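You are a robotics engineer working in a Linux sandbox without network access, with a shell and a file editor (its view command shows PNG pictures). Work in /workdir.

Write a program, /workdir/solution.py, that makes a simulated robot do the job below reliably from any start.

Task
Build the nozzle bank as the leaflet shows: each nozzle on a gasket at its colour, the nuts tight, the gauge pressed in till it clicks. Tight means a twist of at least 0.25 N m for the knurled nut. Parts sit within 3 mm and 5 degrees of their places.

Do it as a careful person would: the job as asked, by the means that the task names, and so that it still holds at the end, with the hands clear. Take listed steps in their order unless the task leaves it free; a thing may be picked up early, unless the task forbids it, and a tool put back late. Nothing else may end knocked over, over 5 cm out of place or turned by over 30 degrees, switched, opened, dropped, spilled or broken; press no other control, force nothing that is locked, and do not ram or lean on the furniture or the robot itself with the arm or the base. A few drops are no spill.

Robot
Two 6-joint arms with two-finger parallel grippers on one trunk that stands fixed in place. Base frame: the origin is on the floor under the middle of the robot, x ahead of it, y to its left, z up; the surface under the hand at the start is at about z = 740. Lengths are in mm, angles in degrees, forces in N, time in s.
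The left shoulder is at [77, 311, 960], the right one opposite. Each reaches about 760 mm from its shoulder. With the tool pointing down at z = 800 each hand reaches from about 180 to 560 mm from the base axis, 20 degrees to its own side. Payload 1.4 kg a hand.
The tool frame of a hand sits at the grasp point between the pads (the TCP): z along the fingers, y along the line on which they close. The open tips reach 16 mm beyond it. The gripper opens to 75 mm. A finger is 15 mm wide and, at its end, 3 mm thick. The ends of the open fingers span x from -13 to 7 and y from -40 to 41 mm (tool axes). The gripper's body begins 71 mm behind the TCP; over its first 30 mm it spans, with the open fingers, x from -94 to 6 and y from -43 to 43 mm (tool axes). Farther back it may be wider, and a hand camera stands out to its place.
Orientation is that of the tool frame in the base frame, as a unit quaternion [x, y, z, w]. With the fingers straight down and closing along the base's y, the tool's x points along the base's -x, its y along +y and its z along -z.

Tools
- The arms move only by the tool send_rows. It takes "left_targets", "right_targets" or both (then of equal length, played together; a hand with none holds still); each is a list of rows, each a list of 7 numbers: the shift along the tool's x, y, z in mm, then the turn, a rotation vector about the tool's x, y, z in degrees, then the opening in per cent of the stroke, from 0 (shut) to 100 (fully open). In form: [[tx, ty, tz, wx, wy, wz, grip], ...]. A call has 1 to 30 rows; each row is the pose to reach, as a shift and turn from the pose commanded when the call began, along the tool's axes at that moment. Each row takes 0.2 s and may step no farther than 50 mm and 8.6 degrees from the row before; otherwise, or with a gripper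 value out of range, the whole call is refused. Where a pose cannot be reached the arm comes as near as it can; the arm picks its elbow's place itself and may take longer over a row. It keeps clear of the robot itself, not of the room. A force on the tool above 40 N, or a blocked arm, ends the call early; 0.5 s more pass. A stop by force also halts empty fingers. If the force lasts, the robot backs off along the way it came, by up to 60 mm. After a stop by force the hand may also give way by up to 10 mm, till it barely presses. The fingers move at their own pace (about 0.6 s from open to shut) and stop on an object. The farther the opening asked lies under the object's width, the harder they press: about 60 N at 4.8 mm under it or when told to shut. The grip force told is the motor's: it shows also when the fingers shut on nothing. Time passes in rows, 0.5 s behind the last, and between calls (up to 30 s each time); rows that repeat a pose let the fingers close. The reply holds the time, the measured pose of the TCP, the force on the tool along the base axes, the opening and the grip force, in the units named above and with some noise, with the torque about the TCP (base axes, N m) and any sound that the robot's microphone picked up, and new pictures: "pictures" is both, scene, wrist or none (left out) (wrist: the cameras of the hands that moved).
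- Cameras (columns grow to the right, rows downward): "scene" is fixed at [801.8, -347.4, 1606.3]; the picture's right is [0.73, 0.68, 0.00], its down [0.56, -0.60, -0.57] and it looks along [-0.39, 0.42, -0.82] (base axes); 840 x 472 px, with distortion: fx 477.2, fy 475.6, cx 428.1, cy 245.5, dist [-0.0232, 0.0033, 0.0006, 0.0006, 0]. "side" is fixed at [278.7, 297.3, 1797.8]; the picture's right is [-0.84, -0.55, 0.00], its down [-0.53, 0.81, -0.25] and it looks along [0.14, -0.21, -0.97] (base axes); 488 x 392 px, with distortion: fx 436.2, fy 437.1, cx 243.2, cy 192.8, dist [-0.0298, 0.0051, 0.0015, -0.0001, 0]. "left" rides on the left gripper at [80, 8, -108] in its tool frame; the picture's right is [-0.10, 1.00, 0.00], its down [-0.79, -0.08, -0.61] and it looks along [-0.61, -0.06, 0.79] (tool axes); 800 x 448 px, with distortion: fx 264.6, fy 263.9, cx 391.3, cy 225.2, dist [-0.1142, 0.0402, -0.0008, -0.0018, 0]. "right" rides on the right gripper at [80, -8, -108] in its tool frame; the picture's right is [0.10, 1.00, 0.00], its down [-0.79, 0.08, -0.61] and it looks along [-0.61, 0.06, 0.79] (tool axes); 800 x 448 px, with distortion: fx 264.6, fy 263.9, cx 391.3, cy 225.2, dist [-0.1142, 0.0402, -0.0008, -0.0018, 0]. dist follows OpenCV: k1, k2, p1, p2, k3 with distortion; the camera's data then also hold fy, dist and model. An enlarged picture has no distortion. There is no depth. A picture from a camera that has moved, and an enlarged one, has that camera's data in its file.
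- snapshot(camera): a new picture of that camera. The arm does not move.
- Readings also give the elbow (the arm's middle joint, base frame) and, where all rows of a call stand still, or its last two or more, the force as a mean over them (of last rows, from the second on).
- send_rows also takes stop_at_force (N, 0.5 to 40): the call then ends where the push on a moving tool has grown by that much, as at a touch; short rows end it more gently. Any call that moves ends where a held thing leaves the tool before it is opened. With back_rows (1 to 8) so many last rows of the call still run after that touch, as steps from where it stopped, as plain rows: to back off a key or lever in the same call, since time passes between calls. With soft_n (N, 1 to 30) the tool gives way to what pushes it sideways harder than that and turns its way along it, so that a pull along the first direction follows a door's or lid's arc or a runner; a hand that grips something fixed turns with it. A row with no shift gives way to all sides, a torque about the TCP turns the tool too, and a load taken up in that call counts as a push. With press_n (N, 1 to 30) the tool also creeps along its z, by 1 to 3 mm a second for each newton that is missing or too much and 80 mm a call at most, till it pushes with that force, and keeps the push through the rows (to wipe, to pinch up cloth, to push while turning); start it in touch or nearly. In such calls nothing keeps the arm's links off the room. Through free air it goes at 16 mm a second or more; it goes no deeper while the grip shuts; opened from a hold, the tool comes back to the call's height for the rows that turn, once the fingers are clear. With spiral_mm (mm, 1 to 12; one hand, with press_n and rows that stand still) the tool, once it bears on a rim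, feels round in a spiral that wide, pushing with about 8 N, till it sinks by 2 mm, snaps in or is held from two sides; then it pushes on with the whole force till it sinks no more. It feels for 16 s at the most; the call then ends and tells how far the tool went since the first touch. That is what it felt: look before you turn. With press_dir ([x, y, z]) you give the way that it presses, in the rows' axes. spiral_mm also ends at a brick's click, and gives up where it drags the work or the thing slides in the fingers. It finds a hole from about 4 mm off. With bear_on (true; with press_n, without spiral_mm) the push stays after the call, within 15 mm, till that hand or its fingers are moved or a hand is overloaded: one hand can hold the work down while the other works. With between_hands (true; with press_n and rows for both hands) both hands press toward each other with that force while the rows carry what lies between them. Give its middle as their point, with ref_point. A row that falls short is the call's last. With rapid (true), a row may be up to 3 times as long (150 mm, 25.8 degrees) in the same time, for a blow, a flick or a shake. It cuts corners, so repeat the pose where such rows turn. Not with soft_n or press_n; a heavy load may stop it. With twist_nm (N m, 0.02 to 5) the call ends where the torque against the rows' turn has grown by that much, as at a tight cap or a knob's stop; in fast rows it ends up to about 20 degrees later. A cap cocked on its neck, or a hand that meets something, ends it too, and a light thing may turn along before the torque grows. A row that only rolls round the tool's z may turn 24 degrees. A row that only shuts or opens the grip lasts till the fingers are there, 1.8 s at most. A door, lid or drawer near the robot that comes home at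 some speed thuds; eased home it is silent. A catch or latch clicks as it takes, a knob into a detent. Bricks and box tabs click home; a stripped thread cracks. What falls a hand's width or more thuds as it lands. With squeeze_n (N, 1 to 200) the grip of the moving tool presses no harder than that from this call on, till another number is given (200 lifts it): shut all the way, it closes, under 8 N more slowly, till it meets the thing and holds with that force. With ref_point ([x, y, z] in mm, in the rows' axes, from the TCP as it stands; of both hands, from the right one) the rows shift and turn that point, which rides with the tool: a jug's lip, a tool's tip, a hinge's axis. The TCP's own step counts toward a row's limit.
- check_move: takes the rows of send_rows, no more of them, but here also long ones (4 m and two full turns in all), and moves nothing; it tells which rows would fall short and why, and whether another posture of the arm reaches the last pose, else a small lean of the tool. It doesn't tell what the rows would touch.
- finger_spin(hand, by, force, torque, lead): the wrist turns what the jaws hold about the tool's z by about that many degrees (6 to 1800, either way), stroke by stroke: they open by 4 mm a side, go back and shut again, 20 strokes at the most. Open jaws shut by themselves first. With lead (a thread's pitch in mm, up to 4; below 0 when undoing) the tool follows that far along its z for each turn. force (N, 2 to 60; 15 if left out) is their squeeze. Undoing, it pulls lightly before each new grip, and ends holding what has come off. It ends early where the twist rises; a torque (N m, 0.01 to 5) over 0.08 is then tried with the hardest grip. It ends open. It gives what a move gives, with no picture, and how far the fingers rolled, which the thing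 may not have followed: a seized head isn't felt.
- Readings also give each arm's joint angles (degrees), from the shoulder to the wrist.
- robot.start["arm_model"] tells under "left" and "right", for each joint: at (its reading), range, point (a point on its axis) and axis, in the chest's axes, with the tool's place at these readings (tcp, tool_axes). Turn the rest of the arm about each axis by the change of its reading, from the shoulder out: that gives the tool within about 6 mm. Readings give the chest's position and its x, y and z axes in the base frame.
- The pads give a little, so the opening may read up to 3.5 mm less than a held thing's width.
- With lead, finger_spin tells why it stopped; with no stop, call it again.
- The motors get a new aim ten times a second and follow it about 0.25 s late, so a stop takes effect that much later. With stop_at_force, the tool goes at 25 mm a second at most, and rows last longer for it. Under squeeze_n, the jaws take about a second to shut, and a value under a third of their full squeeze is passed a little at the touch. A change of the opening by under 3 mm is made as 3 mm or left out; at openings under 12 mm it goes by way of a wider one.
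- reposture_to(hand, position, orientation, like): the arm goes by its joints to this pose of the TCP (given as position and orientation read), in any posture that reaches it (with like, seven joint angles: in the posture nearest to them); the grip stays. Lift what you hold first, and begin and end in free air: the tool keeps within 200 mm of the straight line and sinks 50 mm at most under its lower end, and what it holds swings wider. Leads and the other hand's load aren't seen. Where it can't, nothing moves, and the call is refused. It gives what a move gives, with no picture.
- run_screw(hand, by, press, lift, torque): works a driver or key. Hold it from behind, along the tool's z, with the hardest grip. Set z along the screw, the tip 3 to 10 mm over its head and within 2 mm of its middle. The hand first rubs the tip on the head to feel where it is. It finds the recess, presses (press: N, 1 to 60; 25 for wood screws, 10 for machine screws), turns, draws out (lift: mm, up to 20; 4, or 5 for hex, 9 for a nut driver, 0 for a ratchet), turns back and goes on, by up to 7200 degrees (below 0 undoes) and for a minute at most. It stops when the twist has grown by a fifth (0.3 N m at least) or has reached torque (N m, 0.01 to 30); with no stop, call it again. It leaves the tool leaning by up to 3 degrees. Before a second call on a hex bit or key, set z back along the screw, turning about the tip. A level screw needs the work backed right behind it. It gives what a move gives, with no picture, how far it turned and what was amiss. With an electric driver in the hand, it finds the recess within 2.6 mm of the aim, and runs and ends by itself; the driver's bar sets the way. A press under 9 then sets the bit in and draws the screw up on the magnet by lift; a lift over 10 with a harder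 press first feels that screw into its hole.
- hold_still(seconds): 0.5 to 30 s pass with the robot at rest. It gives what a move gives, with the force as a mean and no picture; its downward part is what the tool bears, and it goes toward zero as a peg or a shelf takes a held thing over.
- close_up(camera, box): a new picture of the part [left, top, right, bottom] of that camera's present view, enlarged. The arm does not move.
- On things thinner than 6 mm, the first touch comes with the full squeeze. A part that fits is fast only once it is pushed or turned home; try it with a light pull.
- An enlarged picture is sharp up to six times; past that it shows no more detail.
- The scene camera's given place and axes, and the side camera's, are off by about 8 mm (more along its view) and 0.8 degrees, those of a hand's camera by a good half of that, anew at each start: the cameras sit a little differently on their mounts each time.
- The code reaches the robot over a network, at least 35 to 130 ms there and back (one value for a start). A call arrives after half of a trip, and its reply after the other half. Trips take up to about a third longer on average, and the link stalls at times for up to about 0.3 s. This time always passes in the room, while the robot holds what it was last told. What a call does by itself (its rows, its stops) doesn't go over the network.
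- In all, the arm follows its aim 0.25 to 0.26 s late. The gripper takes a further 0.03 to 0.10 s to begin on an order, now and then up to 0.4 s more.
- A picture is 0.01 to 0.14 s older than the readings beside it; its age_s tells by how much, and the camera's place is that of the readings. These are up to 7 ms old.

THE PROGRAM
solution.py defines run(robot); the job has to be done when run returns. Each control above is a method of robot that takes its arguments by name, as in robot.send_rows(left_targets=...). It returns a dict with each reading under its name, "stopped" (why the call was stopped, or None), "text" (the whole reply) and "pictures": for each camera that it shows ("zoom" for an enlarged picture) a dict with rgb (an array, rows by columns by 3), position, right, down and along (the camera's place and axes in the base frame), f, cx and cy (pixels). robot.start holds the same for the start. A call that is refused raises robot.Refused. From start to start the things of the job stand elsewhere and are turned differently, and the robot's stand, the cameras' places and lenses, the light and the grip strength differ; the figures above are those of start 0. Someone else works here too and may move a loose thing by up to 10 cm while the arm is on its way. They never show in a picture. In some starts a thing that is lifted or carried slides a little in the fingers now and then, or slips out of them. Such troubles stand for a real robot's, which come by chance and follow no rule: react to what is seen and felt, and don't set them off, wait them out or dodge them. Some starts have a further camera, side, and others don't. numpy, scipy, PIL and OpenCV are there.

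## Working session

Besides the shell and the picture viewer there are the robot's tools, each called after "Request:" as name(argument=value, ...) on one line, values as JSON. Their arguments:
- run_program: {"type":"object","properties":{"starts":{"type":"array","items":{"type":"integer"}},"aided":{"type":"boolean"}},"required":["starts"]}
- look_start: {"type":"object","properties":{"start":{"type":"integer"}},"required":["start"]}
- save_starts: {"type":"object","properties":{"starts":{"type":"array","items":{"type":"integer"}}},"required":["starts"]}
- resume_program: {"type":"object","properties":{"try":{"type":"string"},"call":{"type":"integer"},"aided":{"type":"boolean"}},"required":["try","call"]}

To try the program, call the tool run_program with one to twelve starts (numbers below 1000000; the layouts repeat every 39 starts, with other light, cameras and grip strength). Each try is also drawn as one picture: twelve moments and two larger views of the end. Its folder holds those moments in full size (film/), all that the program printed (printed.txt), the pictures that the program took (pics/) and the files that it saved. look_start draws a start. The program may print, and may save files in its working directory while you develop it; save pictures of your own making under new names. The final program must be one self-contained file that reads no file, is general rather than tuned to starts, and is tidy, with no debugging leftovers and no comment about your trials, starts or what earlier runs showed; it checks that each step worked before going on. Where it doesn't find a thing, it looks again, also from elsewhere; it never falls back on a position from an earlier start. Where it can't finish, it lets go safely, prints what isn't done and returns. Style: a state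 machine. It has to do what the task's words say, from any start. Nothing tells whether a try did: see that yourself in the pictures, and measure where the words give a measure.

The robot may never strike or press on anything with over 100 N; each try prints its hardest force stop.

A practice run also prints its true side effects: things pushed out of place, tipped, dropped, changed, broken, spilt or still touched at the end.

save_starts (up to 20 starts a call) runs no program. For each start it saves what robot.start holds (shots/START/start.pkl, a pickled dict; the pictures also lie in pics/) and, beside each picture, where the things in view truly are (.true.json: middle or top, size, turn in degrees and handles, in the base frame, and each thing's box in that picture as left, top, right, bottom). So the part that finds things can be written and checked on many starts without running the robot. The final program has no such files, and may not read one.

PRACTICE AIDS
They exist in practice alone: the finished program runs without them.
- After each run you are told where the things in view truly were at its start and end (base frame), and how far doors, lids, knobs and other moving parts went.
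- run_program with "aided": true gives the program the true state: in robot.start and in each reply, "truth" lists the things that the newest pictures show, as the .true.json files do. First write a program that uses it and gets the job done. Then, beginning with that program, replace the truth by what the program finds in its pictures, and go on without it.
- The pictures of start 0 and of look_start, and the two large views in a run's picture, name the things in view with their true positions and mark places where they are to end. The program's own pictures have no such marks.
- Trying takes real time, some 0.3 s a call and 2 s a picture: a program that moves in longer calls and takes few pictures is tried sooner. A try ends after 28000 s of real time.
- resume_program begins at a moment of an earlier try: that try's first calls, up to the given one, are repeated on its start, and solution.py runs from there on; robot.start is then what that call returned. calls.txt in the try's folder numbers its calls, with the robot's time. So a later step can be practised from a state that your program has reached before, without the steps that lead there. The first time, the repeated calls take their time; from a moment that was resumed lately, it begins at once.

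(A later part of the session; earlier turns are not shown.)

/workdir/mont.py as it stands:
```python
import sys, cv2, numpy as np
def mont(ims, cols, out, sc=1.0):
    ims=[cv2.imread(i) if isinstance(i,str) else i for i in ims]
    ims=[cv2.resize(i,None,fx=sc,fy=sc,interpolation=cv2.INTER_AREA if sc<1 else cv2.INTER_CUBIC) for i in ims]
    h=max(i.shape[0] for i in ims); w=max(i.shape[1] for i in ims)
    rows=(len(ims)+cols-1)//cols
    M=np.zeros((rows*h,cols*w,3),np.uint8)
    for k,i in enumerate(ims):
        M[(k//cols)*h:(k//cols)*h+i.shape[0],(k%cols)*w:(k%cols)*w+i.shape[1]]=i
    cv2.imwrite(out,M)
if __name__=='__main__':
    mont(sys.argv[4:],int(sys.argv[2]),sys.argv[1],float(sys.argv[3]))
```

Request:
run_program(starts=[5], aided=true)

```text
start 5: the program crashed; ended at 63 s after 70 calls; force stops 0; side effects: none; picture: runs/004_start5/film.png
truly, at the start (base frame, mm): manifold block middle [546.0, 11.0, 778.0], turned -90.0 degrees; white gasket middle [452.0, 187.0, 759.0], turned -90.0 degrees; yellow nozzle middle [475.0, 257.0, 769.0], turned -111.0 degrees; white gasket middle [453.0, 125.0, 759.0], turned -90.0 degrees; blue nozzle middle [282.0, 197.0, 761.0], turned 27.0 degrees; white gasket middle [454.0, -34.0, 759.0], turned -90.0 degrees; green nozzle middle [422.0, 241.0, 769.0], turned 25.0 degrees; white gasket middle [454.0, -96.0, 759.0], turned -90.0 degrees; red nozzle middle [486.0, 326.0, 769.0], turned 98.0 degrees; knurled nut middle [455.0, -233.0, 758.0], turned -90.0 degrees; knurled nut middle [456.0, -305.0, 758.0], turned -90.0 degrees; knurled nut middle [527.0, -232.0, 758.0], turned -90.0 degrees; knurled nut middle [636.0, -251.0, 758.0], turned -2.0 degrees; vacuum gauge middle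 [430.0, -160.0, 767.0], turned -138.0 degrees; gas meter middle [240.0, -785.0, 940.0], turned 180.0 degrees; nozzle bank board middle [571.0, 20.0, 754.0], turned -90.0 degrees
truly, at the end (base frame, mm): manifold block middle [546.0, 11.0, 778.0], turned -90.0 degrees; white gasket middle [452.0, 187.0, 759.0], turned -90.0 degrees; yellow nozzle middle [475.0, 257.0, 769.0], turned -111.0 degrees; white gasket middle [453.0, 125.0, 759.0], turned -90.0 degrees; blue nozzle middle [282.0, 197.0, 761.0], turned 27.0 degrees; white gasket middle [454.0, -34.0, 759.0], turned -90.0 degrees; green nozzle middle [422.0, 241.0, 769.0], turned 25.0 degrees; white gasket middle [454.0, -96.0, 759.0], turned -90.0 degrees; red nozzle middle [486.0, 326.0, 769.0], turned 98.0 degrees; knurled nut middle [455.0, -233.0, 758.0], turned -90.0 degrees; knurled nut middle [456.0, -305.0, 758.0], turned -90.0 degrees; knurled nut middle [527.0, -232.0, 758.0], turned -90.0 degrees; knurled nut middle [636.0, -251.0, 758.0], turned -2.0 degrees; vacuum gauge middle [430.0, -160.0, 767.0], turned -138.0 degrees; nozzle bank board middle [571.0, 20.0, 754.0], turned -90.0 degrees
-1.3 -1.2  2.8] rot [-0.2 -0.7 -0.1] F [-10.5   0.   -1.5] M [  0. -10.   2.] w 75.0 q [-0.8 38.9  0.  72.5 67.9 90.2  0. ] None
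 right t 50.3 cmd [ 430. -160.  897.] err [ 0.8 -0.6  2.8] rot [ 0.5 -0.6  0. ] F [-11.1  -3.7  -2.8] M [  0. -14.   1.] w 75.0 q [20.5 39.   0.  70.3 70.  89.8 -0.2] None
nut right t 51.1 cmd [ 430. -160.  867.] err [ 0.5 -0.2  8. ] rot [ 0.3 -0.3  0. ] F [-6.4 -1.8 -0.1] M [1. 5. 2.] w 75.0 q [20.6 40.1  0.  74.2 65.2 89.8 -0.1] None
nut right t 52.2 cmd [ 430. -160.  812.] err [ 2.1 -0.3  7.6] rot [ 0.4 -0.5 -0.1] F [4.6 2.5 1.6] M [-4. 12. -3.] w 75.0 q [20.5 44.   0.  80.6 54.8 89.8 -0.1] None
nut right t 53.9 cmd [ 430. -160.  827.] err [-1.9 -1.1 -4.4] rot [-0.1  1.3  0.1] F [ 5.8  2.2 -1.4] M [-3. 13.  3.] w 75.0 q [ 20.5  24.1   0.  113.5  18.6  89.6  -0.1] None
 right t 55.5 cmd [ 430. -160.  897.] err [ 0.3 -0.7  3.2] rot [ 0.1 -0.5  0.1] F [-9.9 -4.6 -2.1] M [  8. -11.   6.] w 75.0 q [20.7 39.2  0.  70.  70.4 90.1 -0.1] None
 right t 57.5 cmd [ 300. -300.  900.] err [ 0.5  1.5 -0.1] rot [-0.5  0.6 -0.3] F [6.3 1.3 1.9] M [ -2.  11. -10.] w 75.0 q [  0.5   6.3   0.  116.7  57.6  90.5   0.8] None
fing right t 59.3 cmd [ 300. -300.  900.] err [-0.1  0.8 -1.2] rot [-0.5  0.7 -0.2] F [4.5 0.9 0.4] M [-2.  8. -7.] w 75.0 q [  0.4   6.3   0.  116.9  57.6  90.5   0.7] None
fing right t 61.3 cmd [ 300. -300.  900.] err [ 0.   0.1 -1. ] rot [-0.3  0.6 -0.5] F [ 2.5  0.7 -0.6] M [-5.  6. -5.] w 38.0 q [  0.2   6.2   0.  116.9  57.5  90.3   0.7] None
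fing right t 63.3 cmd [ 300. -300.  900.] err [-0.1  0.3 -0.9] rot [-0.3  0.6 -0.3] F [ 1.9  0.2 -0.2] M [-2.  6. -6.] w 0.0 q [  0.2   6.2   0.  116.9  57.5  90.4   0.6] None
Traceback (most recent call last):
  File "solution.py", line 72, in run
    zoom_at(robot,c,robot.start['pictures'][c],R.p+[-40,0,60],70,'hand')
    ~~~~~~~^^^^^^^^^^^^^^^^^^^^^^^^^^^^^^^^^^^^^^^^^^^^^^^^^^^^^^^^^^^^^
  File "solution.py", line 35, in zoom_at
    r=robot.close_up(camera=cam,box=[int(u-half*1.78),int(v-half),int(u+half*1.78),int(v+half)]);rec(tag,r)
Refused: -40 is not a number from 0 to 392
```

```bash
cd /workdir; ls runs/004_start5 runs/004_start5/pics | tr '\n' ' '; cut -c1-175 runs/004_start5/printed.txt | head -72
```

```text
runs/004_start5: calls.txt film film.png log.pkl pics printed.txt solution.py  runs/004_start5/pics: 000_left.json 000_left.png 000_right.json 000_right.png 000_scene.json 000_scene.png 000_side.json 000_side.png 003_left.json 003_left.png 004_zoom.json 004_zoom.png 006_left.json 006_left.png 007_zoom.json 007_zoom.png 008_left.json 008_left.png 009_zoom.json 009_zoom.png 010_left.json 010_left.png 011_zoom.json 011_zoom.png 043_left.json 043_left.png 045_zoom.json 045_zoom.png 046_left.json 046_left.png 047_zoom.json 047_zoom.png 049_left.json 049_left.png 049_scene.json 049_scene.png 050_zoom.json 050_zoom.png 051_left.json 051_left.png 051_scene.json 051_scene.png 052_zoom.json 052_zoom.png 057_right.json 057_right.png 058_zoom.json 058_zoom.png 059_right.json 059_right.png 060_zoom.json 060_zoom.png 061_right.json 061_right.png 062_zoom.json 062_zoom.png 066_right.json 066_right.png 067_zoom.json 067_zoom.png 068_right.json 068_right.png 069_zoom.json 069_zoom.png 070_right.json 070_right.png 072_zoom.json 072_zoom.png 075_right.json 075_right.png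 075_scene.json 075_scene.png 076_right.json 076_right.png 076_scene.json 076_scene.png 077_right.json 077_right.png 077_scene.json 077_scene.png 078_zoom.json 078_zoom.png zero left t 0.8 cmd [316.1 103.8 981.4] err [0.1 0.  0. ] rot [0. 0. 0.] F [ 0.3 -1.2  0.5] M [0. 1. 0.] w 75.0 q [33.  18.6  0.  82.5 78.3 89.5 32.7] None
time_s: 0.8
left_position: [316.2, 103.8, 981.4]
left_orientation: [0.003, 1.0, -0.007, 0.002]
left_force: [0.3, -1.2, 0.5]
left_mean force: [0.0, -0.19, 0.18]
left_moment: [0.0, 0.01, 0.0]
left_grip_width: 75.0
left_finger_force: 0.0
left_joint angles: [33.0, 18.6, 0.0, 82.5, 78.3, 89.5, 32.7]
left_elbow: [148.0, 242.9, 1210.0]
right_position: [258.3, -469.6, 978.3]
right_orientation: [0.004, 1.0, -0.008, -0.003]
right_force: [-0.1, -0.1, -0.6]
right_mean force: [0.31, 0.03, -0.05]
right_moment: [0.0, 0.0, 0.01]
right_grip_width: 75.0
right_finger_force: 0.1
right_joint angles: [-34.6, 5.0, 0.0, 99.8, 75.0, 90.9, -34.0]
right_elbow: [95.8, -324.0, 1223.1]
left joints allow a turn about the tool's z of: [160.0, -80.0]
chest position: [0.2, -0.1, 960.2]
chest axes: [[1.0, 0.0, 0.0], [0.0, 1.0, 0.0], [0.0, 0.0, 1.0]]
 left t 3.2 cmd [300. 350. 950.] err [-0.1 -1.5  2.8] rot [0.  0.2 0.5] F [ 1.3 -0.4  1.7] M [4. 3. 7.] w 75.0 q [ -9.8   4.1   0.  106.6  69.5  90.   -9.4] None
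noz left t 5.0 cmd [282. 197. 861.] err [ 0.8 -1.8  3.9] rot [-0.3 -0.4 -0.3] F [0.4 1.1 2.5] M [ -2.  15. -10.] w 75.0 q [ 25.1   9.5   0.  121.3  48.7  89.9   0. ] None
noz left t 6.0 cmd [282. 197. 811.] err [ 0.5 -1.5  4.9] rot [-0.5 -0.6 -0.2] F [-2.   0.4  2.6] M [0. 9. 0.] w 75.0 q [ 25.1  15.4   0.  127.1  36.9  89.8  -0.1] None
noz left t 7.5 cmd [282. 197. 811.] err [-0.6 -0.8  0.5] rot [-0.4 -0.6  0.1] F [-4.5  2.6  1.8] M [-4. -7. -3.] w 75.0 q [ 25.   33.8   0.  108.1  57.4  89.9   0.1] None
noz left t 9.5 cmd [282. 197. 811.] err [-1.1 -0.8 -0.8] rot [ 0.1  0.9 -0.1] F [ 4.1 -1.1 -1.2] M [ 2.  9. -4.] w 75.0 q [ 25.    0.6   0.  146.3  13.9  89.7   0.1] None
small left t 10.4 cmd [283. 197. 811.] err [-2.1 -0.7 -0.9] rot [ 0.2  1.  -0.1] F [ 1.3 -0.7  0. ] M [-2.  2. -2.] w 75.0 q [ 24.9   0.6   0.  146.3  14.   89.7   0. ] None
small left t 11.1 cmd [284. 197. 811.] err [-3.1 -0.7 -0.9] rot [ 0.2  1.  -0.1] F [ 0.3  0.9 -0.6] M [ 1.  8. -1.] w 75.0 q [ 24.9   0.6   0.  146.3  14.   89.7   0. ] None
small left t 11.9 cmd [285. 197. 811.] err [-4.  -0.7 -0.9] rot [ 0.2  1.  -0.1] F [ 0.6 -0.7 -0.2] M [ 2.  6. -1.] w 75.0 q [ 24.9   0.6   0.  146.3  14.   89.7   0. ] None
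small left t 12.6 cmd [287. 197. 811.] err [-5.7  0.  -1.1] rot [0.1 1.  0. ] F [-4.   0.2  0.5] M [ 0.  3. -1.] w 75.0 q [ 24.8   0.7   0.  146.3  14.   89.7   0. ] None
small left t 13.4 cmd [289. 197. 811.] err [-6.3  0.  -0.9] rot [0.2 0.9 0. ] F [-3.7  1.3  0.4] M [-1. 12.  3.] w 75.0 q [ 24.6   0.8   0.  146.   14.   89.7  -0.1] None
small left t 14.2 cmd [288. 197. 811.] err [-5.3 -0.1 -0.9] rot [0.2 0.9 0. ] F [-3.   0.3  1. ] M [-4.  5.  3.] w 75.0 q [ 24.7   0.8   0.  146.   14.   89.7  -0.1] None
small left t 14.9 cmd [287. 197. 811.] err [-4.3 -0.2 -0.8] rot [0.2 0.9 0. ] F [ 1.5 -1.1 -0.9] M [-1.  8.  3.] w 75.0 q [ 24.7   0.8   0.  146.   14.   89.7  -0.1] None
small left t 15.7 cmd [286. 197. 811.] err [-3.4 -0.4 -0.8] rot [ 0.1  0.9 -0.1] F [-1.  -0.4  1. ] M [2. 6. 0.] w 75.0 q [ 24.7   0.8   0.  146.   14.   89.7  -0.1] None
small left t 16.4 cmd [284. 197. 811.] err [-1.4 -0.4 -0.8] rot [ 0.1  0.9 -0.1] F [ 0.5 -0.9 -1.3] M [0. 8. 1.] w 75.0 q [ 24.7   0.8   0.  146.1  14.   89.7  -0.1] None
small left t 17.2 cmd [282. 197. 811.] err [-0.5 -0.2 -0.8] rot [ 0.2  0.9 -0.2] F [ 2.8 -0.4 -0.7] M [ 1. 11. -3.] w 75.0 q [ 24.9   0.6   0.  146.3  13.9  89.7  -0.1] None
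small left t 17.9 cmd [280. 197. 811.] err [-0.7  0.3 -1. ] rot [ 0.2  1.  -0.2] F [ 3.7 -1.6 -1. ] M [ 1.  8. -7.] w 75.0 q [ 24.9   0.2   0.  146.7  13.9  89.7  -0.1] None
small left t 18.7 cmd [280. 198. 811.] err [-0.9  0.1 -1.2] rot [ 0.1  0.9 -0.1] F [ 4.5 -2.5 -1.2] M [ 0. 10. -1.] w 75.0 q [ 24.7   0.2   0.  146.8  13.9  89.7  -0.1] None
small left t 19.4 cmd [280. 199. 811.] err [-1.1 -1.1 -1.3] rot [ 0.2  0.9 -0.2] F [ 3.1 -0.5 -1.1] M [-2.  5. -1.] w 75.0 q [ 24.8   0.2   0.  146.8  13.9  89.7  -0.1] None
small left t 20.2 cmd [280. 201. 811.] err [-0.2 -1.9 -0.6] rot [0.2 0.7 0. ] F [ 5.2 -2.6 -1.9] M [-4.  1.  1.] w 75.0 q [ 24.5  -0.1   0.  146.9  13.9  89.7  -0.3] None
small left t 21.0 cmd [280. 203. 811.] err [-0.6 -2.1 -0.5] rot [0.2 0.6 0. ] F [ 1.5 -2.4 -1.2] M [-2.  4.  6.] w 75.0 q [ 24.2  -0.3   0.  147.1  13.9  89.7  -0.5] None
small left t 21.7 cmd [280. 201. 811.] err [-0.9 -0.9 -0.7] rot [ 0.2  0.6 -0.1] F [ 1.7  0.1 -1.2] M [ 1.  3. -2.] w 75.0 q [ 24.4  -0.3   0.  147.1  13.9  89.7  -0.5] None
small left t 22.5 cmd [280. 199. 811.] err [-1.1  0.7 -0.7] rot [ 0.2  0.7 -0.2] F [ 1.7  1.  -0.2] M [ 3.  6. -4.] w 75.0 q [ 24.5  -0.3   0.  147.1  13.9  89.7  -0.5] None
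small left t 23.2 cmd [280. 197. 811.] err [-1.5  1.3 -0.5] rot [ 0.2  0.7 -0.3] F [ 0.5  1.1 -0.6] M [ -6.   4. -11.] w 75.0 q [ 24.8  -0.3   0.  147.1  13.9  89.7  -0.3] Non
small left t 24.0 cmd [280. 195. 811.] err [-2.6  1.6 -0.4] rot [ 0.2  0.7 -0.3] F [-1.1  2.2 -0.1] M [-4.  0. -8.] w 75.0 q [ 25.3  -0.3   0.  147.1  13.9  89.8   0.1] None
small left t 24.8 cmd [280. 195. 813.] err [-2.5  1.5 -2.1] rot [ 0.2  0.7 -0.3] F [-0.5  0.4 -3.3] M [-7. -7. -8.] w 75.0 q [ 25.3  -0.3   0.  147.1  13.9  89.8   0.1] None
small left t 25.5 cmd [280. 195. 815.] err [-2.8  1.1 -3.6] rot [ 0.1  1.  -0.4] F [-2.6  1.9 -3.4] M [-5. -7. -3.] w 75.0 q [ 25.4  -0.4   0.  146.9  14.3  89.8   0.2] None
small left t 26.3 cmd [280. 195. 817.] err [-2.8  1.4 -4.4] rot [ 0.2  0.9 -0.5] F [ 0.4  0.7 -3.6] M [-7. -7. -8.] w 75.0 q [ 25.4  -0.7   0.  146.8  14.8  89.8   0.2] None
small left t 27.0 cmd [280. 195. 815.] err [-2.8  1.3 -2.4] rot [ 0.2  0.9 -0.5] F [ 0.9  0.9 -1.2] M [-4. -3. -8.] w 75.0 q [ 25.4  -0.7   0.  146.8  14.7  89.8   0.2] None
small left t 27.8 cmd [280. 195. 813.] err [-2.7  1.2 -0.5] rot [ 0.2  0.8 -0.5] F [-0.5  1.  -0.2] M [ 1.  7. -6.] w 75.0 q [ 25.4  -0.6   0.  146.8  14.7  89.8   0.2] None
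small left t 28.5 cmd [280. 195. 811.] err [-1.3 -0.2  1.9] rot [-0.   0.4 -0.3] F [0.2 1.8 0.2] M [ 4.  7. -5.] w 75.0 q [ 25.6  -0.6   0.  146.8  14.2  89.9   0.4] None
small left t 29.3 cmd [280. 195. 809.] err [ 0.6 -0.7  3.6] rot [-0.2  0.1 -0.3] F [-0.1  0.7  2.9] M [ 0. 11. -3.] w 75.0 q [ 25.5  -0.5   0.  146.8  13.7  89.9   0.3] None
 left t 30.2 cmd [280. 195. 869.] err [-3.2  1.5 -3.9] rot [ 0.   0.8 -0.2] F [ 0.6  0.4 -3.4] M [-10.  -7.  -2.] w 75.0 q [ 25.3  -9.3   0.  140.   30.   89.8   0.3] None
gas left t 32.0 cmd [452. 187. 859.] err [-1.9 -0.8  5. ] rot [-0.3 -0.6 -0.5] F [-9.5  1.5 -1.1] M [ -5. -14.  -1.] w 75.0 q [16.3 43.   0.  71.8 64.5 89.9 -0.3] None
gas left t 33.0 cmd [452. 187. 799.] err [ 1.  -0.8  8.1] rot [-0.3 -0.5 -0.4] F [-1.1 -0.9  2.7] M [1. 8. 1.] w 75.0 q [16.1 47.6  0.  77.1 54.6 89.9 -0.3] None
 left t 34.3 cmd [452. 187. 879.] err [-2.9  0.6 -7.9] rot [ 0.1  0.9 -0.4] F [ 1.3 -1.6 -2.8] M [-5. -9.  2.] w 75.0 q [16.1 44.1  0.  68.5 68.3 89.9 -0.3] None
blk left t 35.9 cmd [546. 110. 888.] err [-3.2  1.3  4.6] rot [-0.2  0.2  0.1] F [0.7 0.1 0.6] M [-1. 15.  3.] w 75.0 q [21.3 51.2  0.  50.6 58.2 89.9  0.1] None
blk left t 36.9 cmd [546. 110. 843.] err [ 0.8 -0.6  8.7] rot [-0.5 -0.8  0.1] F [-0.3  0.5  2.9] M [ 0. 10. -2.] w 75.0 q [21.3 52.   0.  58.8 48.4 89.8  0.1] None
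 left t 38.0 cmd [546. 110. 903.] err [ 0.4 -0.7  0.5] rot [-0.3 -0.3  0.1] F [-13.    5.9  -3.6] M [ -5. -14.  -5.] w 75.0 q [21.3 52.3  0.  46.4 61.  89.8  0.2] None
 left t 40.8 cmd [300. 300. 920.] err [ 5.3 -2.5 -1.9] rot [ 0.  -0.3  0.3] F [ 4.9 -2.4  1.2] M [0. 0. 7.] w 75.0 q [  0.4   5.1   0.  113.4  61.1  90.    0.8] None
 right t 43.3 cmd [ 456. -305.  888.] err [-2.2 -1.8  2. ] rot [-0.1 -0.1  0.2] F [-11.2  -0.5  -2.5] M [ 4. -7. 12.] w 75.0 q [-0.9 39.4  0.  72.1 68.5 90.1 -0.3] None
nut right t 44.3 cmd [ 456. -305.  858.] err [ 1.2 -1.1  7. ] rot [-0.1 -0.3  0.2] F [ 0.2 -0.6  2.7] M [ 2. 12.  6.] w 75.0 q [-0.8 41.   0.  75.1 63.5 90.1 -0.2] None
nut right t 45.3 cmd [ 456. -305.  803.] err [ 0.8 -1.2  8.8] rot [-0.1 -0.5  0. ] F [-0.4 -0.7  2.5] M [-2. 13.  2.] w 75.0 q [-0.8 44.6  0.  81.5 53.5 90.1 -0.2] None
nut right t 47.0 cmd [ 456. -305.  818.] err [-2.2 -0.9 -4.1] rot [-0.2  1.3  0.1] F [ 0.8  0.1 -0.9] M [2. 4. 4.] w 75.0 q [ -0.8  25.2   0.  114.3  16.8  90.1  -0.2] None
 right t 48.7 cmd [ 456. -305.  888.] err [-1.3 -1.2  2.8] rot [-0.2 -0.7 -0.1] F [-10.5   0.   -1.5] M [  0. -10.   2.] w 75.0 q [-0.8 38.9  0.  72.5 67.9 90.2  0. ] None
 right t 50.3 cmd [ 430. -160.  897.] err [ 0.8 -0.6  2.8] rot [ 0.5 -0.6  0. ] F [-11.1  -3.7  -2.8] M [  0. -14.   1.] w 75.0 q [20.5 39.   0.  70.3 70.  89.8 -0.2] None
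nut right t 51.1 cmd [ 430. -160.  867.] err [ 0.5 -0.2  8. ] rot [ 0.3 -0.3  0. ] F [-6.4 -1.8 -0.1] M [1. 5. 2.] w 75.0 q [20.6 40.1  0.  74.2 65.2 89.8 -0.1] None
nut right t 52.2 cmd [ 430. -160.  812.] err [ 2.1 -0.3  7.6] rot [ 0.4 -0.5 -0.1] F [4.6 2.5 1.6] M [-4. 12. -3.] w 75.0 q [20.5 44.   0.  80.6 54.8 89.8 -0.1] None
nut right t 53.9 cmd [ 430. -160.  827.] err [-1.9 -1.1 -4.4] rot [-0.1  1.3  0.1] F [ 5.8  2.2 -1.4] M [-3. 13.  3.] w 75.0 q [ 20.5  24.1   0.  113.5  18.6  89.6  -0.1] None
 right t 55.5 cmd [ 430. -160.  897.] err [ 0.3 -0.7  3.2] rot [ 0.1 -0.5  0.1] F [-9.9 -4.6 -2.1] M [  8. -11.   6.] w 75.0 q [20.7 39.2  0.  70.  70.4 90.1 -0.1] None
```

```bash
cd /workdir; P=runs/004_start5/pics; python3 mont.py v/a.png 2 1 $P/{006_left,007_zoom,046_left,047_zoom,051_left,052_zoom,049_left,050_zoom}.png;  python3 mont.py v/b.png 2 1 $P/{059_right,060_zoom,068_right,072_zoom,075_right,077_right,078_zoom,051_scene}.png
```

```text
(no output)
```

View /workdir/v/a.png

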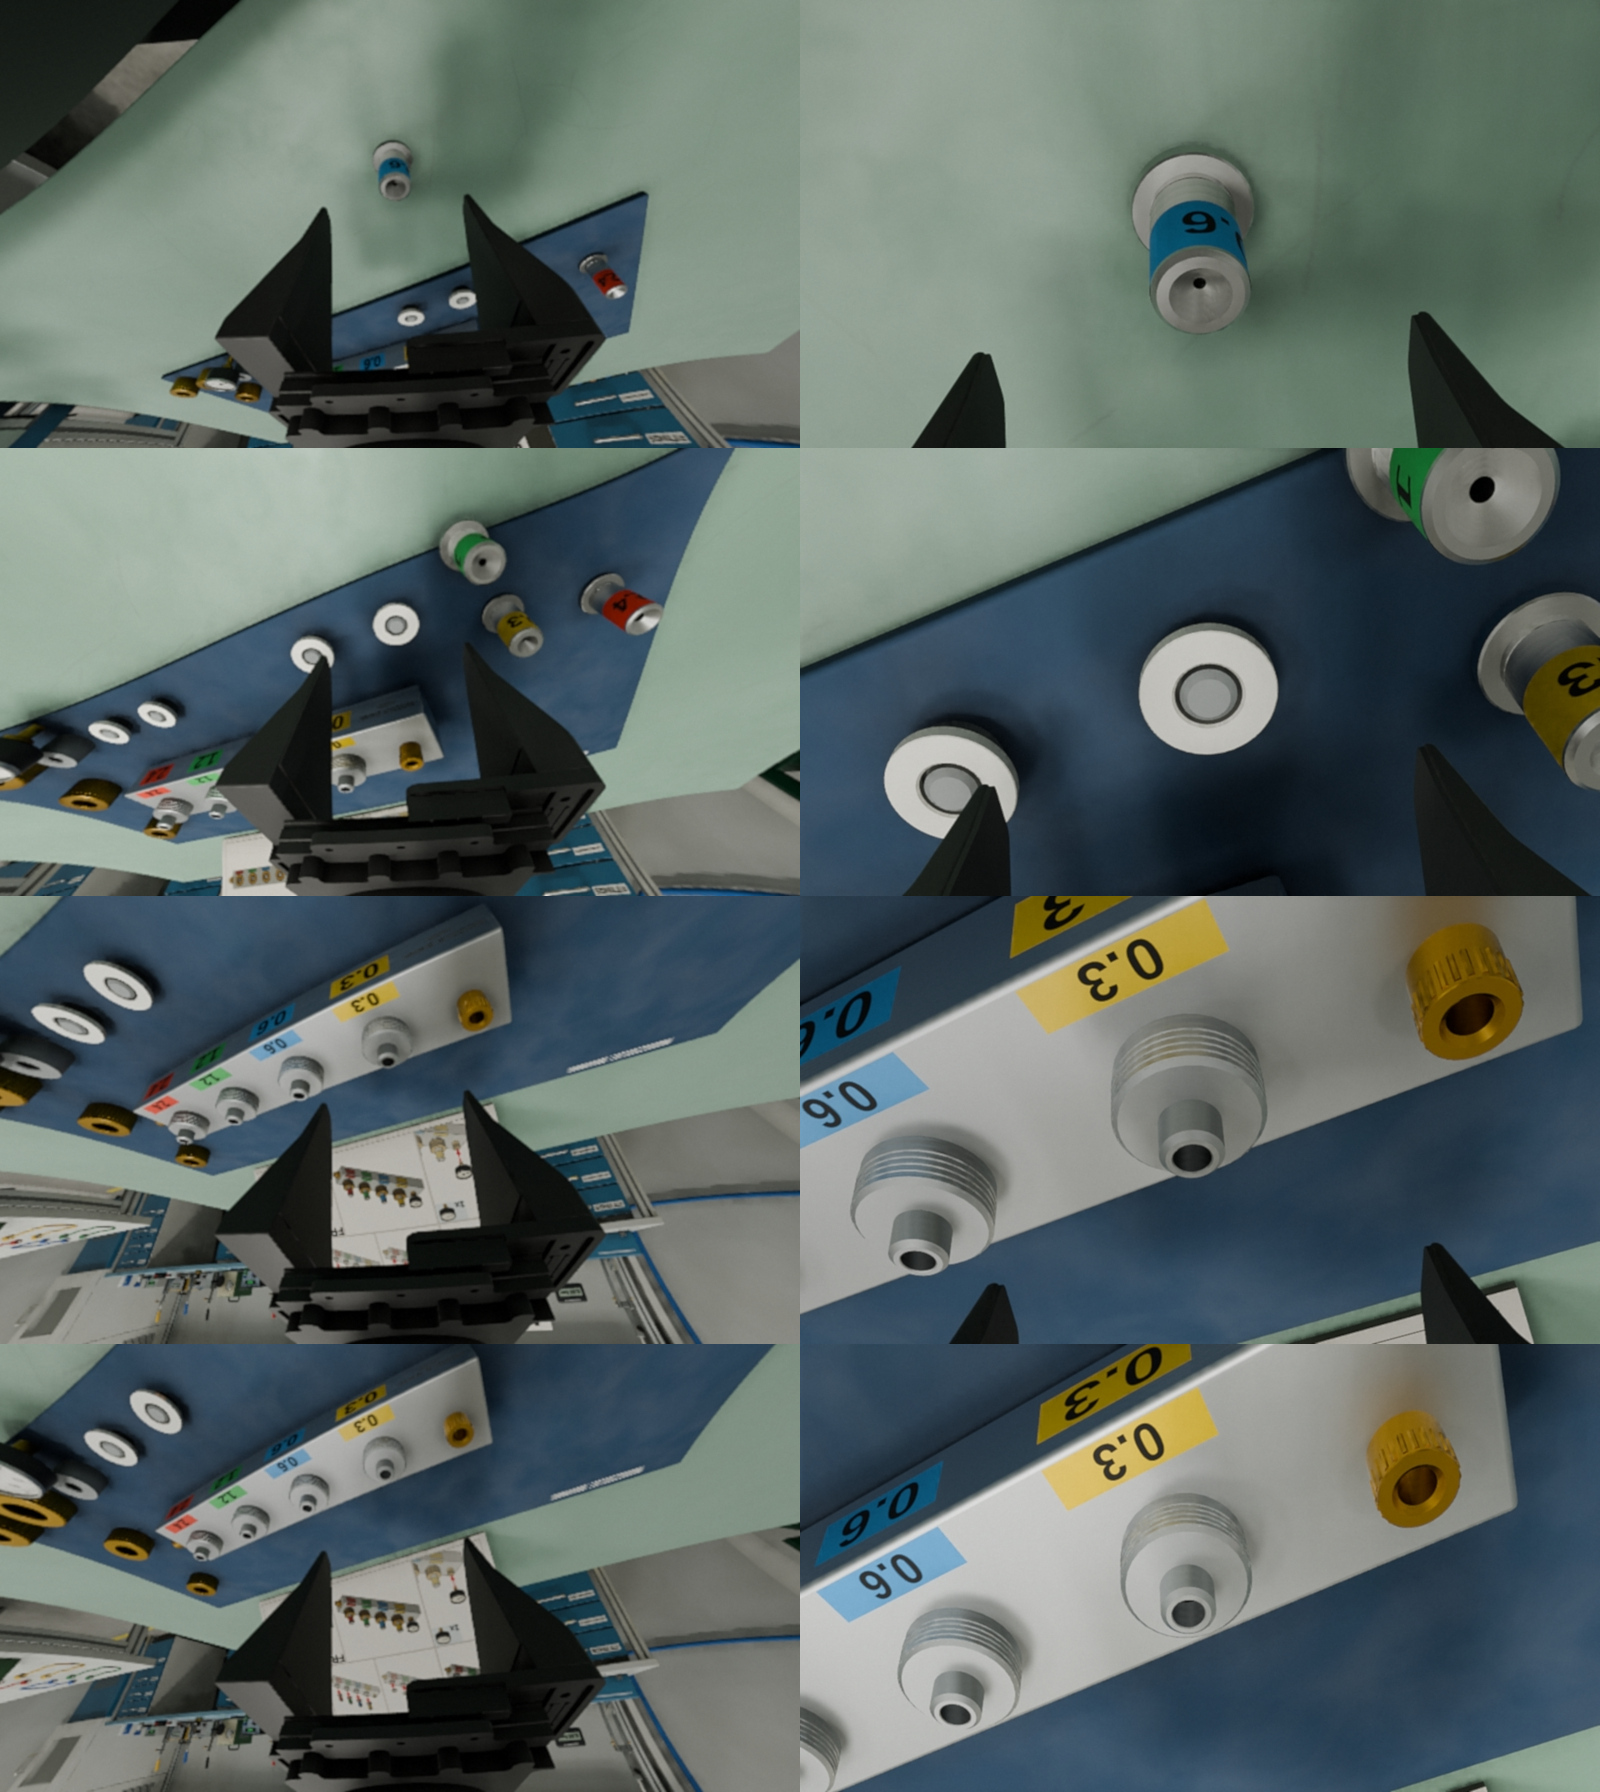

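View /workdir/v/b.png

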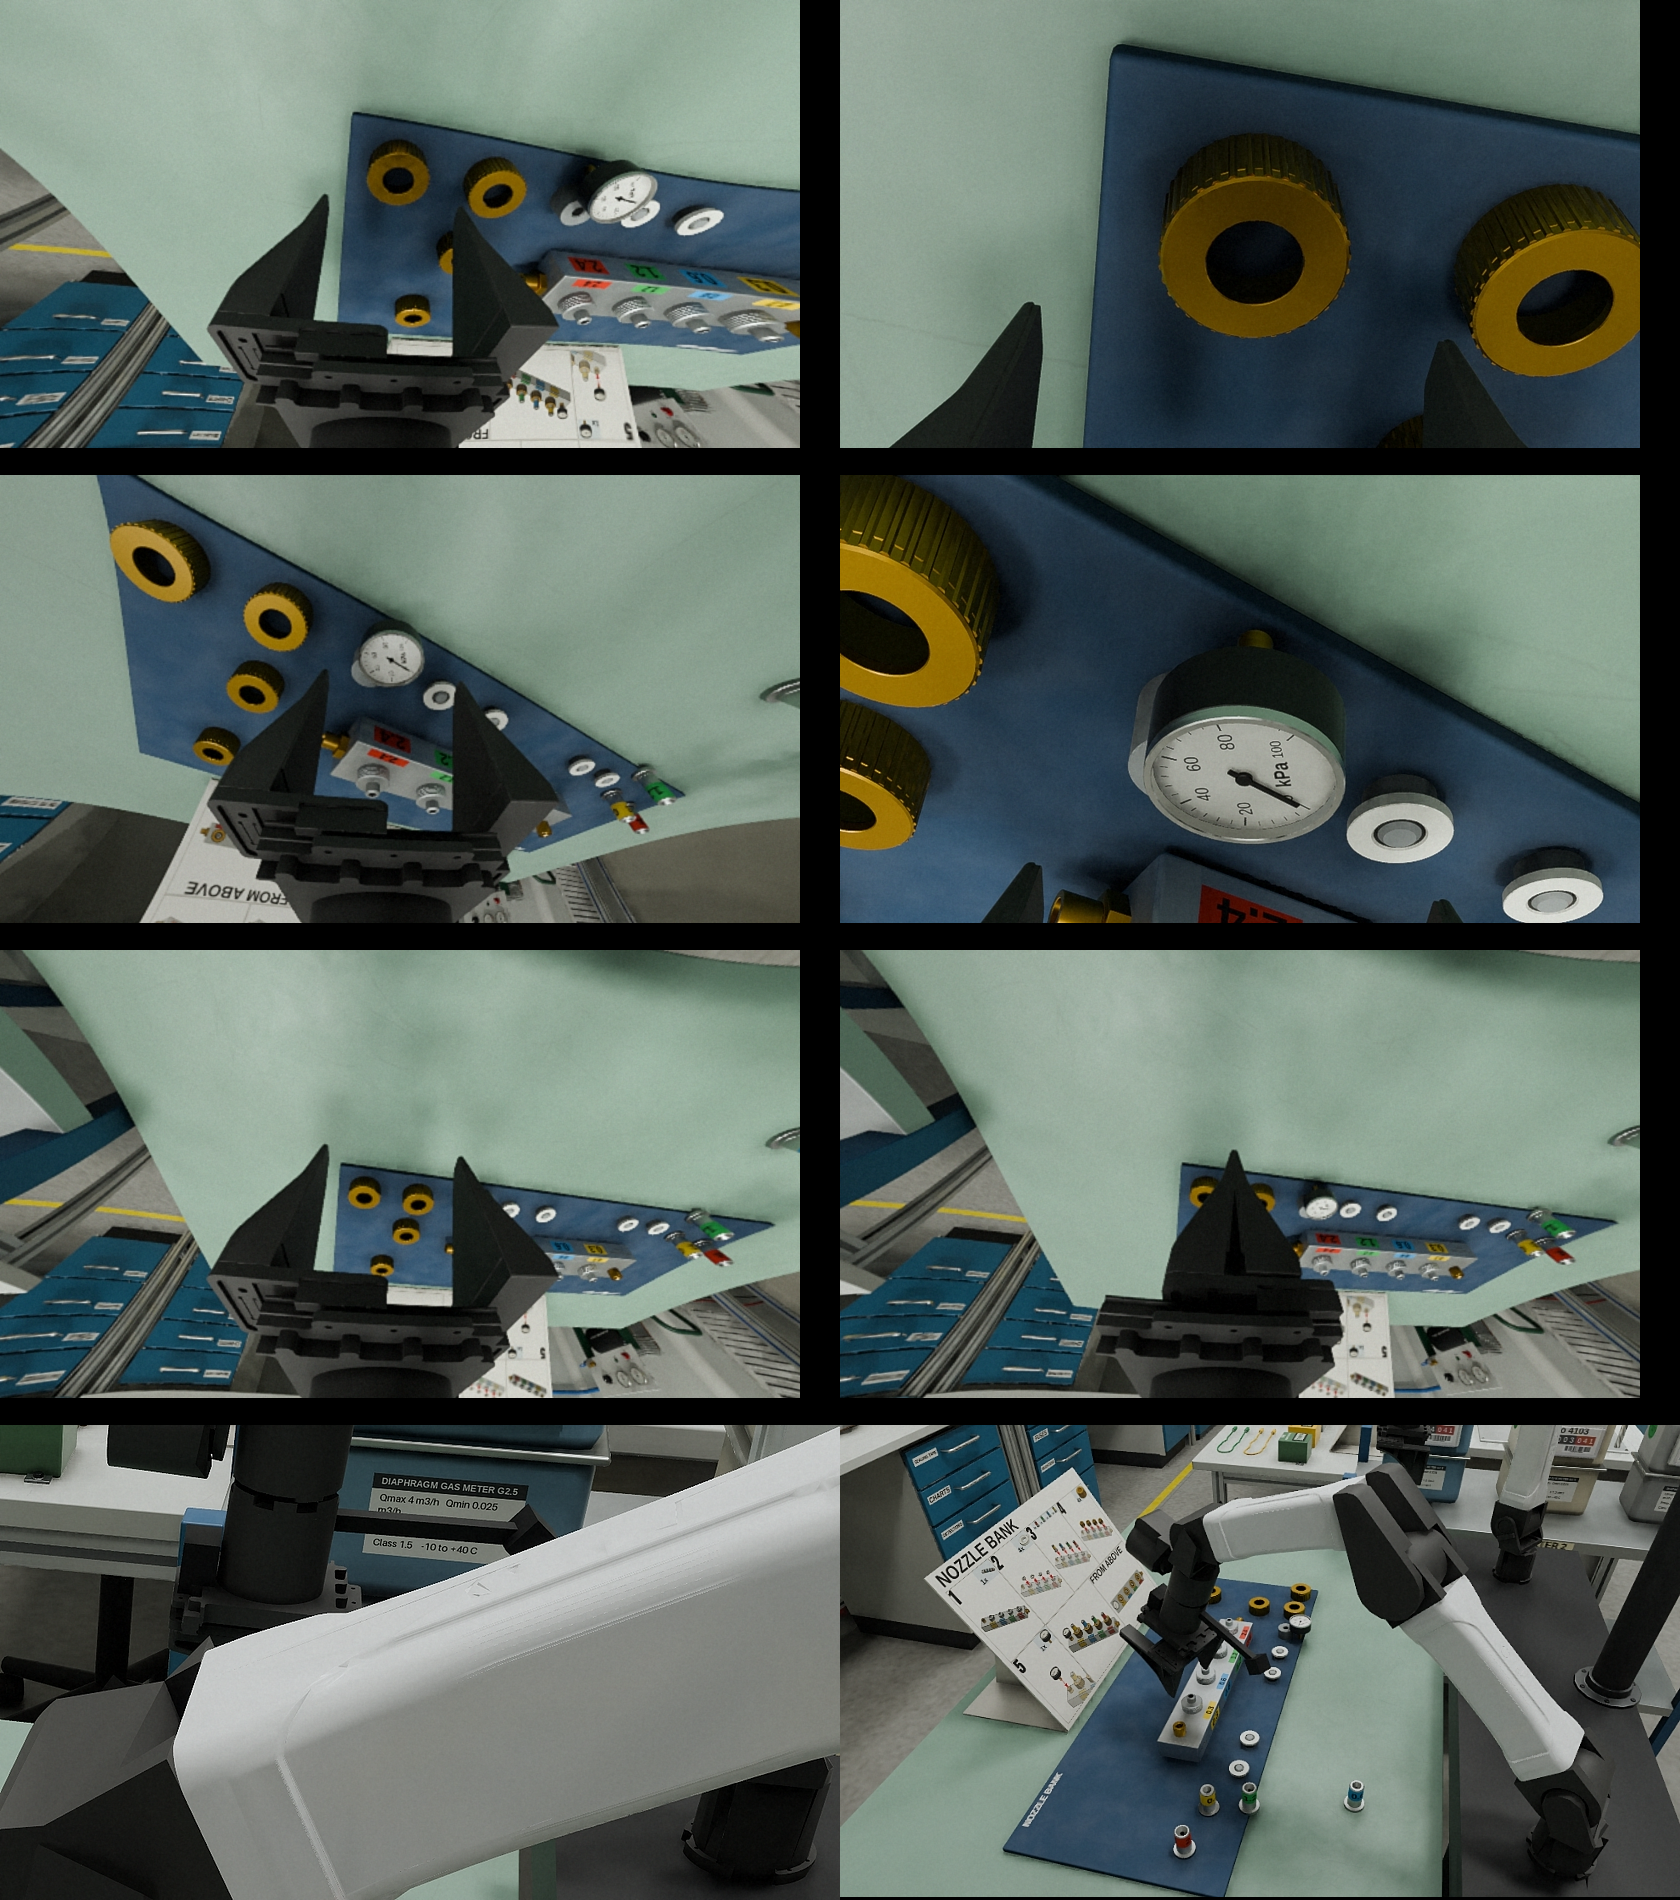

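```bash
cd /workdir; cat > dv.py <<'E'
import pickle, cv2, numpy as np
from scipy.spatial.transform import Rotation as Rot
np.set_printoptions(precision=2,suppress=True,linewidth=200)
def load(path):
    L=pickle.load(open(path,'rb'))
    for d in L:
        for p in d.get('pictures',{}).values():
            if p['rgb'].ndim<3: p['rgb']=cv2.imdecode(p['rgb'],1)[...,::-1].copy()
    return L
E
python3 - <<'E'
import sys; sys.path.insert(0,'/workdir')
from dv import *
L=load('/workdir/runs/004_start5/log.pkl')
for i,d in enumerate(L):
    if d['pictures']: print(i,d['tag'],[(c,round(p['f']),round(p['cx']),round(p['cy'])) for c,p in d['pictures'].items()])
from mont import mont
ims=[cv2.imread('/workdir/runs/004_start5/pics/052_zoom.png'),cv2.imread('/workdir/runs/004_start5/pics/051_left.png')]
mont(ims,1,'/workdir/v/a.png',2)
E
```

```text
0 start [('scene', 571, 428, 246), ('right', 265, 391, 225), ('left', 265, 391, 225), ('side', 426, 243, 193)]
3 noz [('left', 265, 391, 225)]
4 nozz [('zoom', 792, 391, 494)]
5 noz [('left', 265, 391, 225)]
6 nozz [('zoom', 805, 388, 408)]
7 noz [('left', 265, 391, 225)]
8 nozz [('zoom', 812, 383, 312)]
9 noz [('left', 265, 391, 225)]
10 nozz [('zoom', 800, 394, 451)]
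38 gas [('left', 265, 391, 225)]
39 gasz [('zoom', 793, 388, 485)]
40 gas [('left', 265, 391, 225)]
41 gasz [('zoom', 807, 393, 392)]
43 blk [('scene', 571, 428, 246), ('left', 265, 391, 225)]
44 blkz [('zoom', 779, 405, 552)]
45 blk [('scene', 571, 428, 246), ('left', 265, 391, 225)]
46 blkz [('zoom', 802, 401, 442)]
50 nut [('right', 265, 391, 225)]
51 nutz [('zoom', 793, 394, 491)]
52 nut [('right', 265, 391, 225)]
53 nutz [('zoom', 806, 393, 398)]
54 nut [('right', 265, 391, 225)]
55 nutz [('zoom', 794, 388, 482)]
58 nut [('right', 265, 391, 225)]
59 nutz [('zoom', 793, 399, 491)]
60 nut [('right', 265, 391, 225)]
61 nutz [('zoom', 806, 396, 401)]
62 nut [('right', 265, 391, 225)]
63 nutz [('zoom', 794, 391, 482)]
66 fing [('scene', 571, 428, 246), ('right', 265, 391, 225)]
67 fing [('scene', 571, 428, 246), ('right', 265, 391, 225)]
68 fing [('scene', 571, 428, 246), ('right', 265, 391, 225)]
69 hand [('zoom', 1903, -68, 747)]
```

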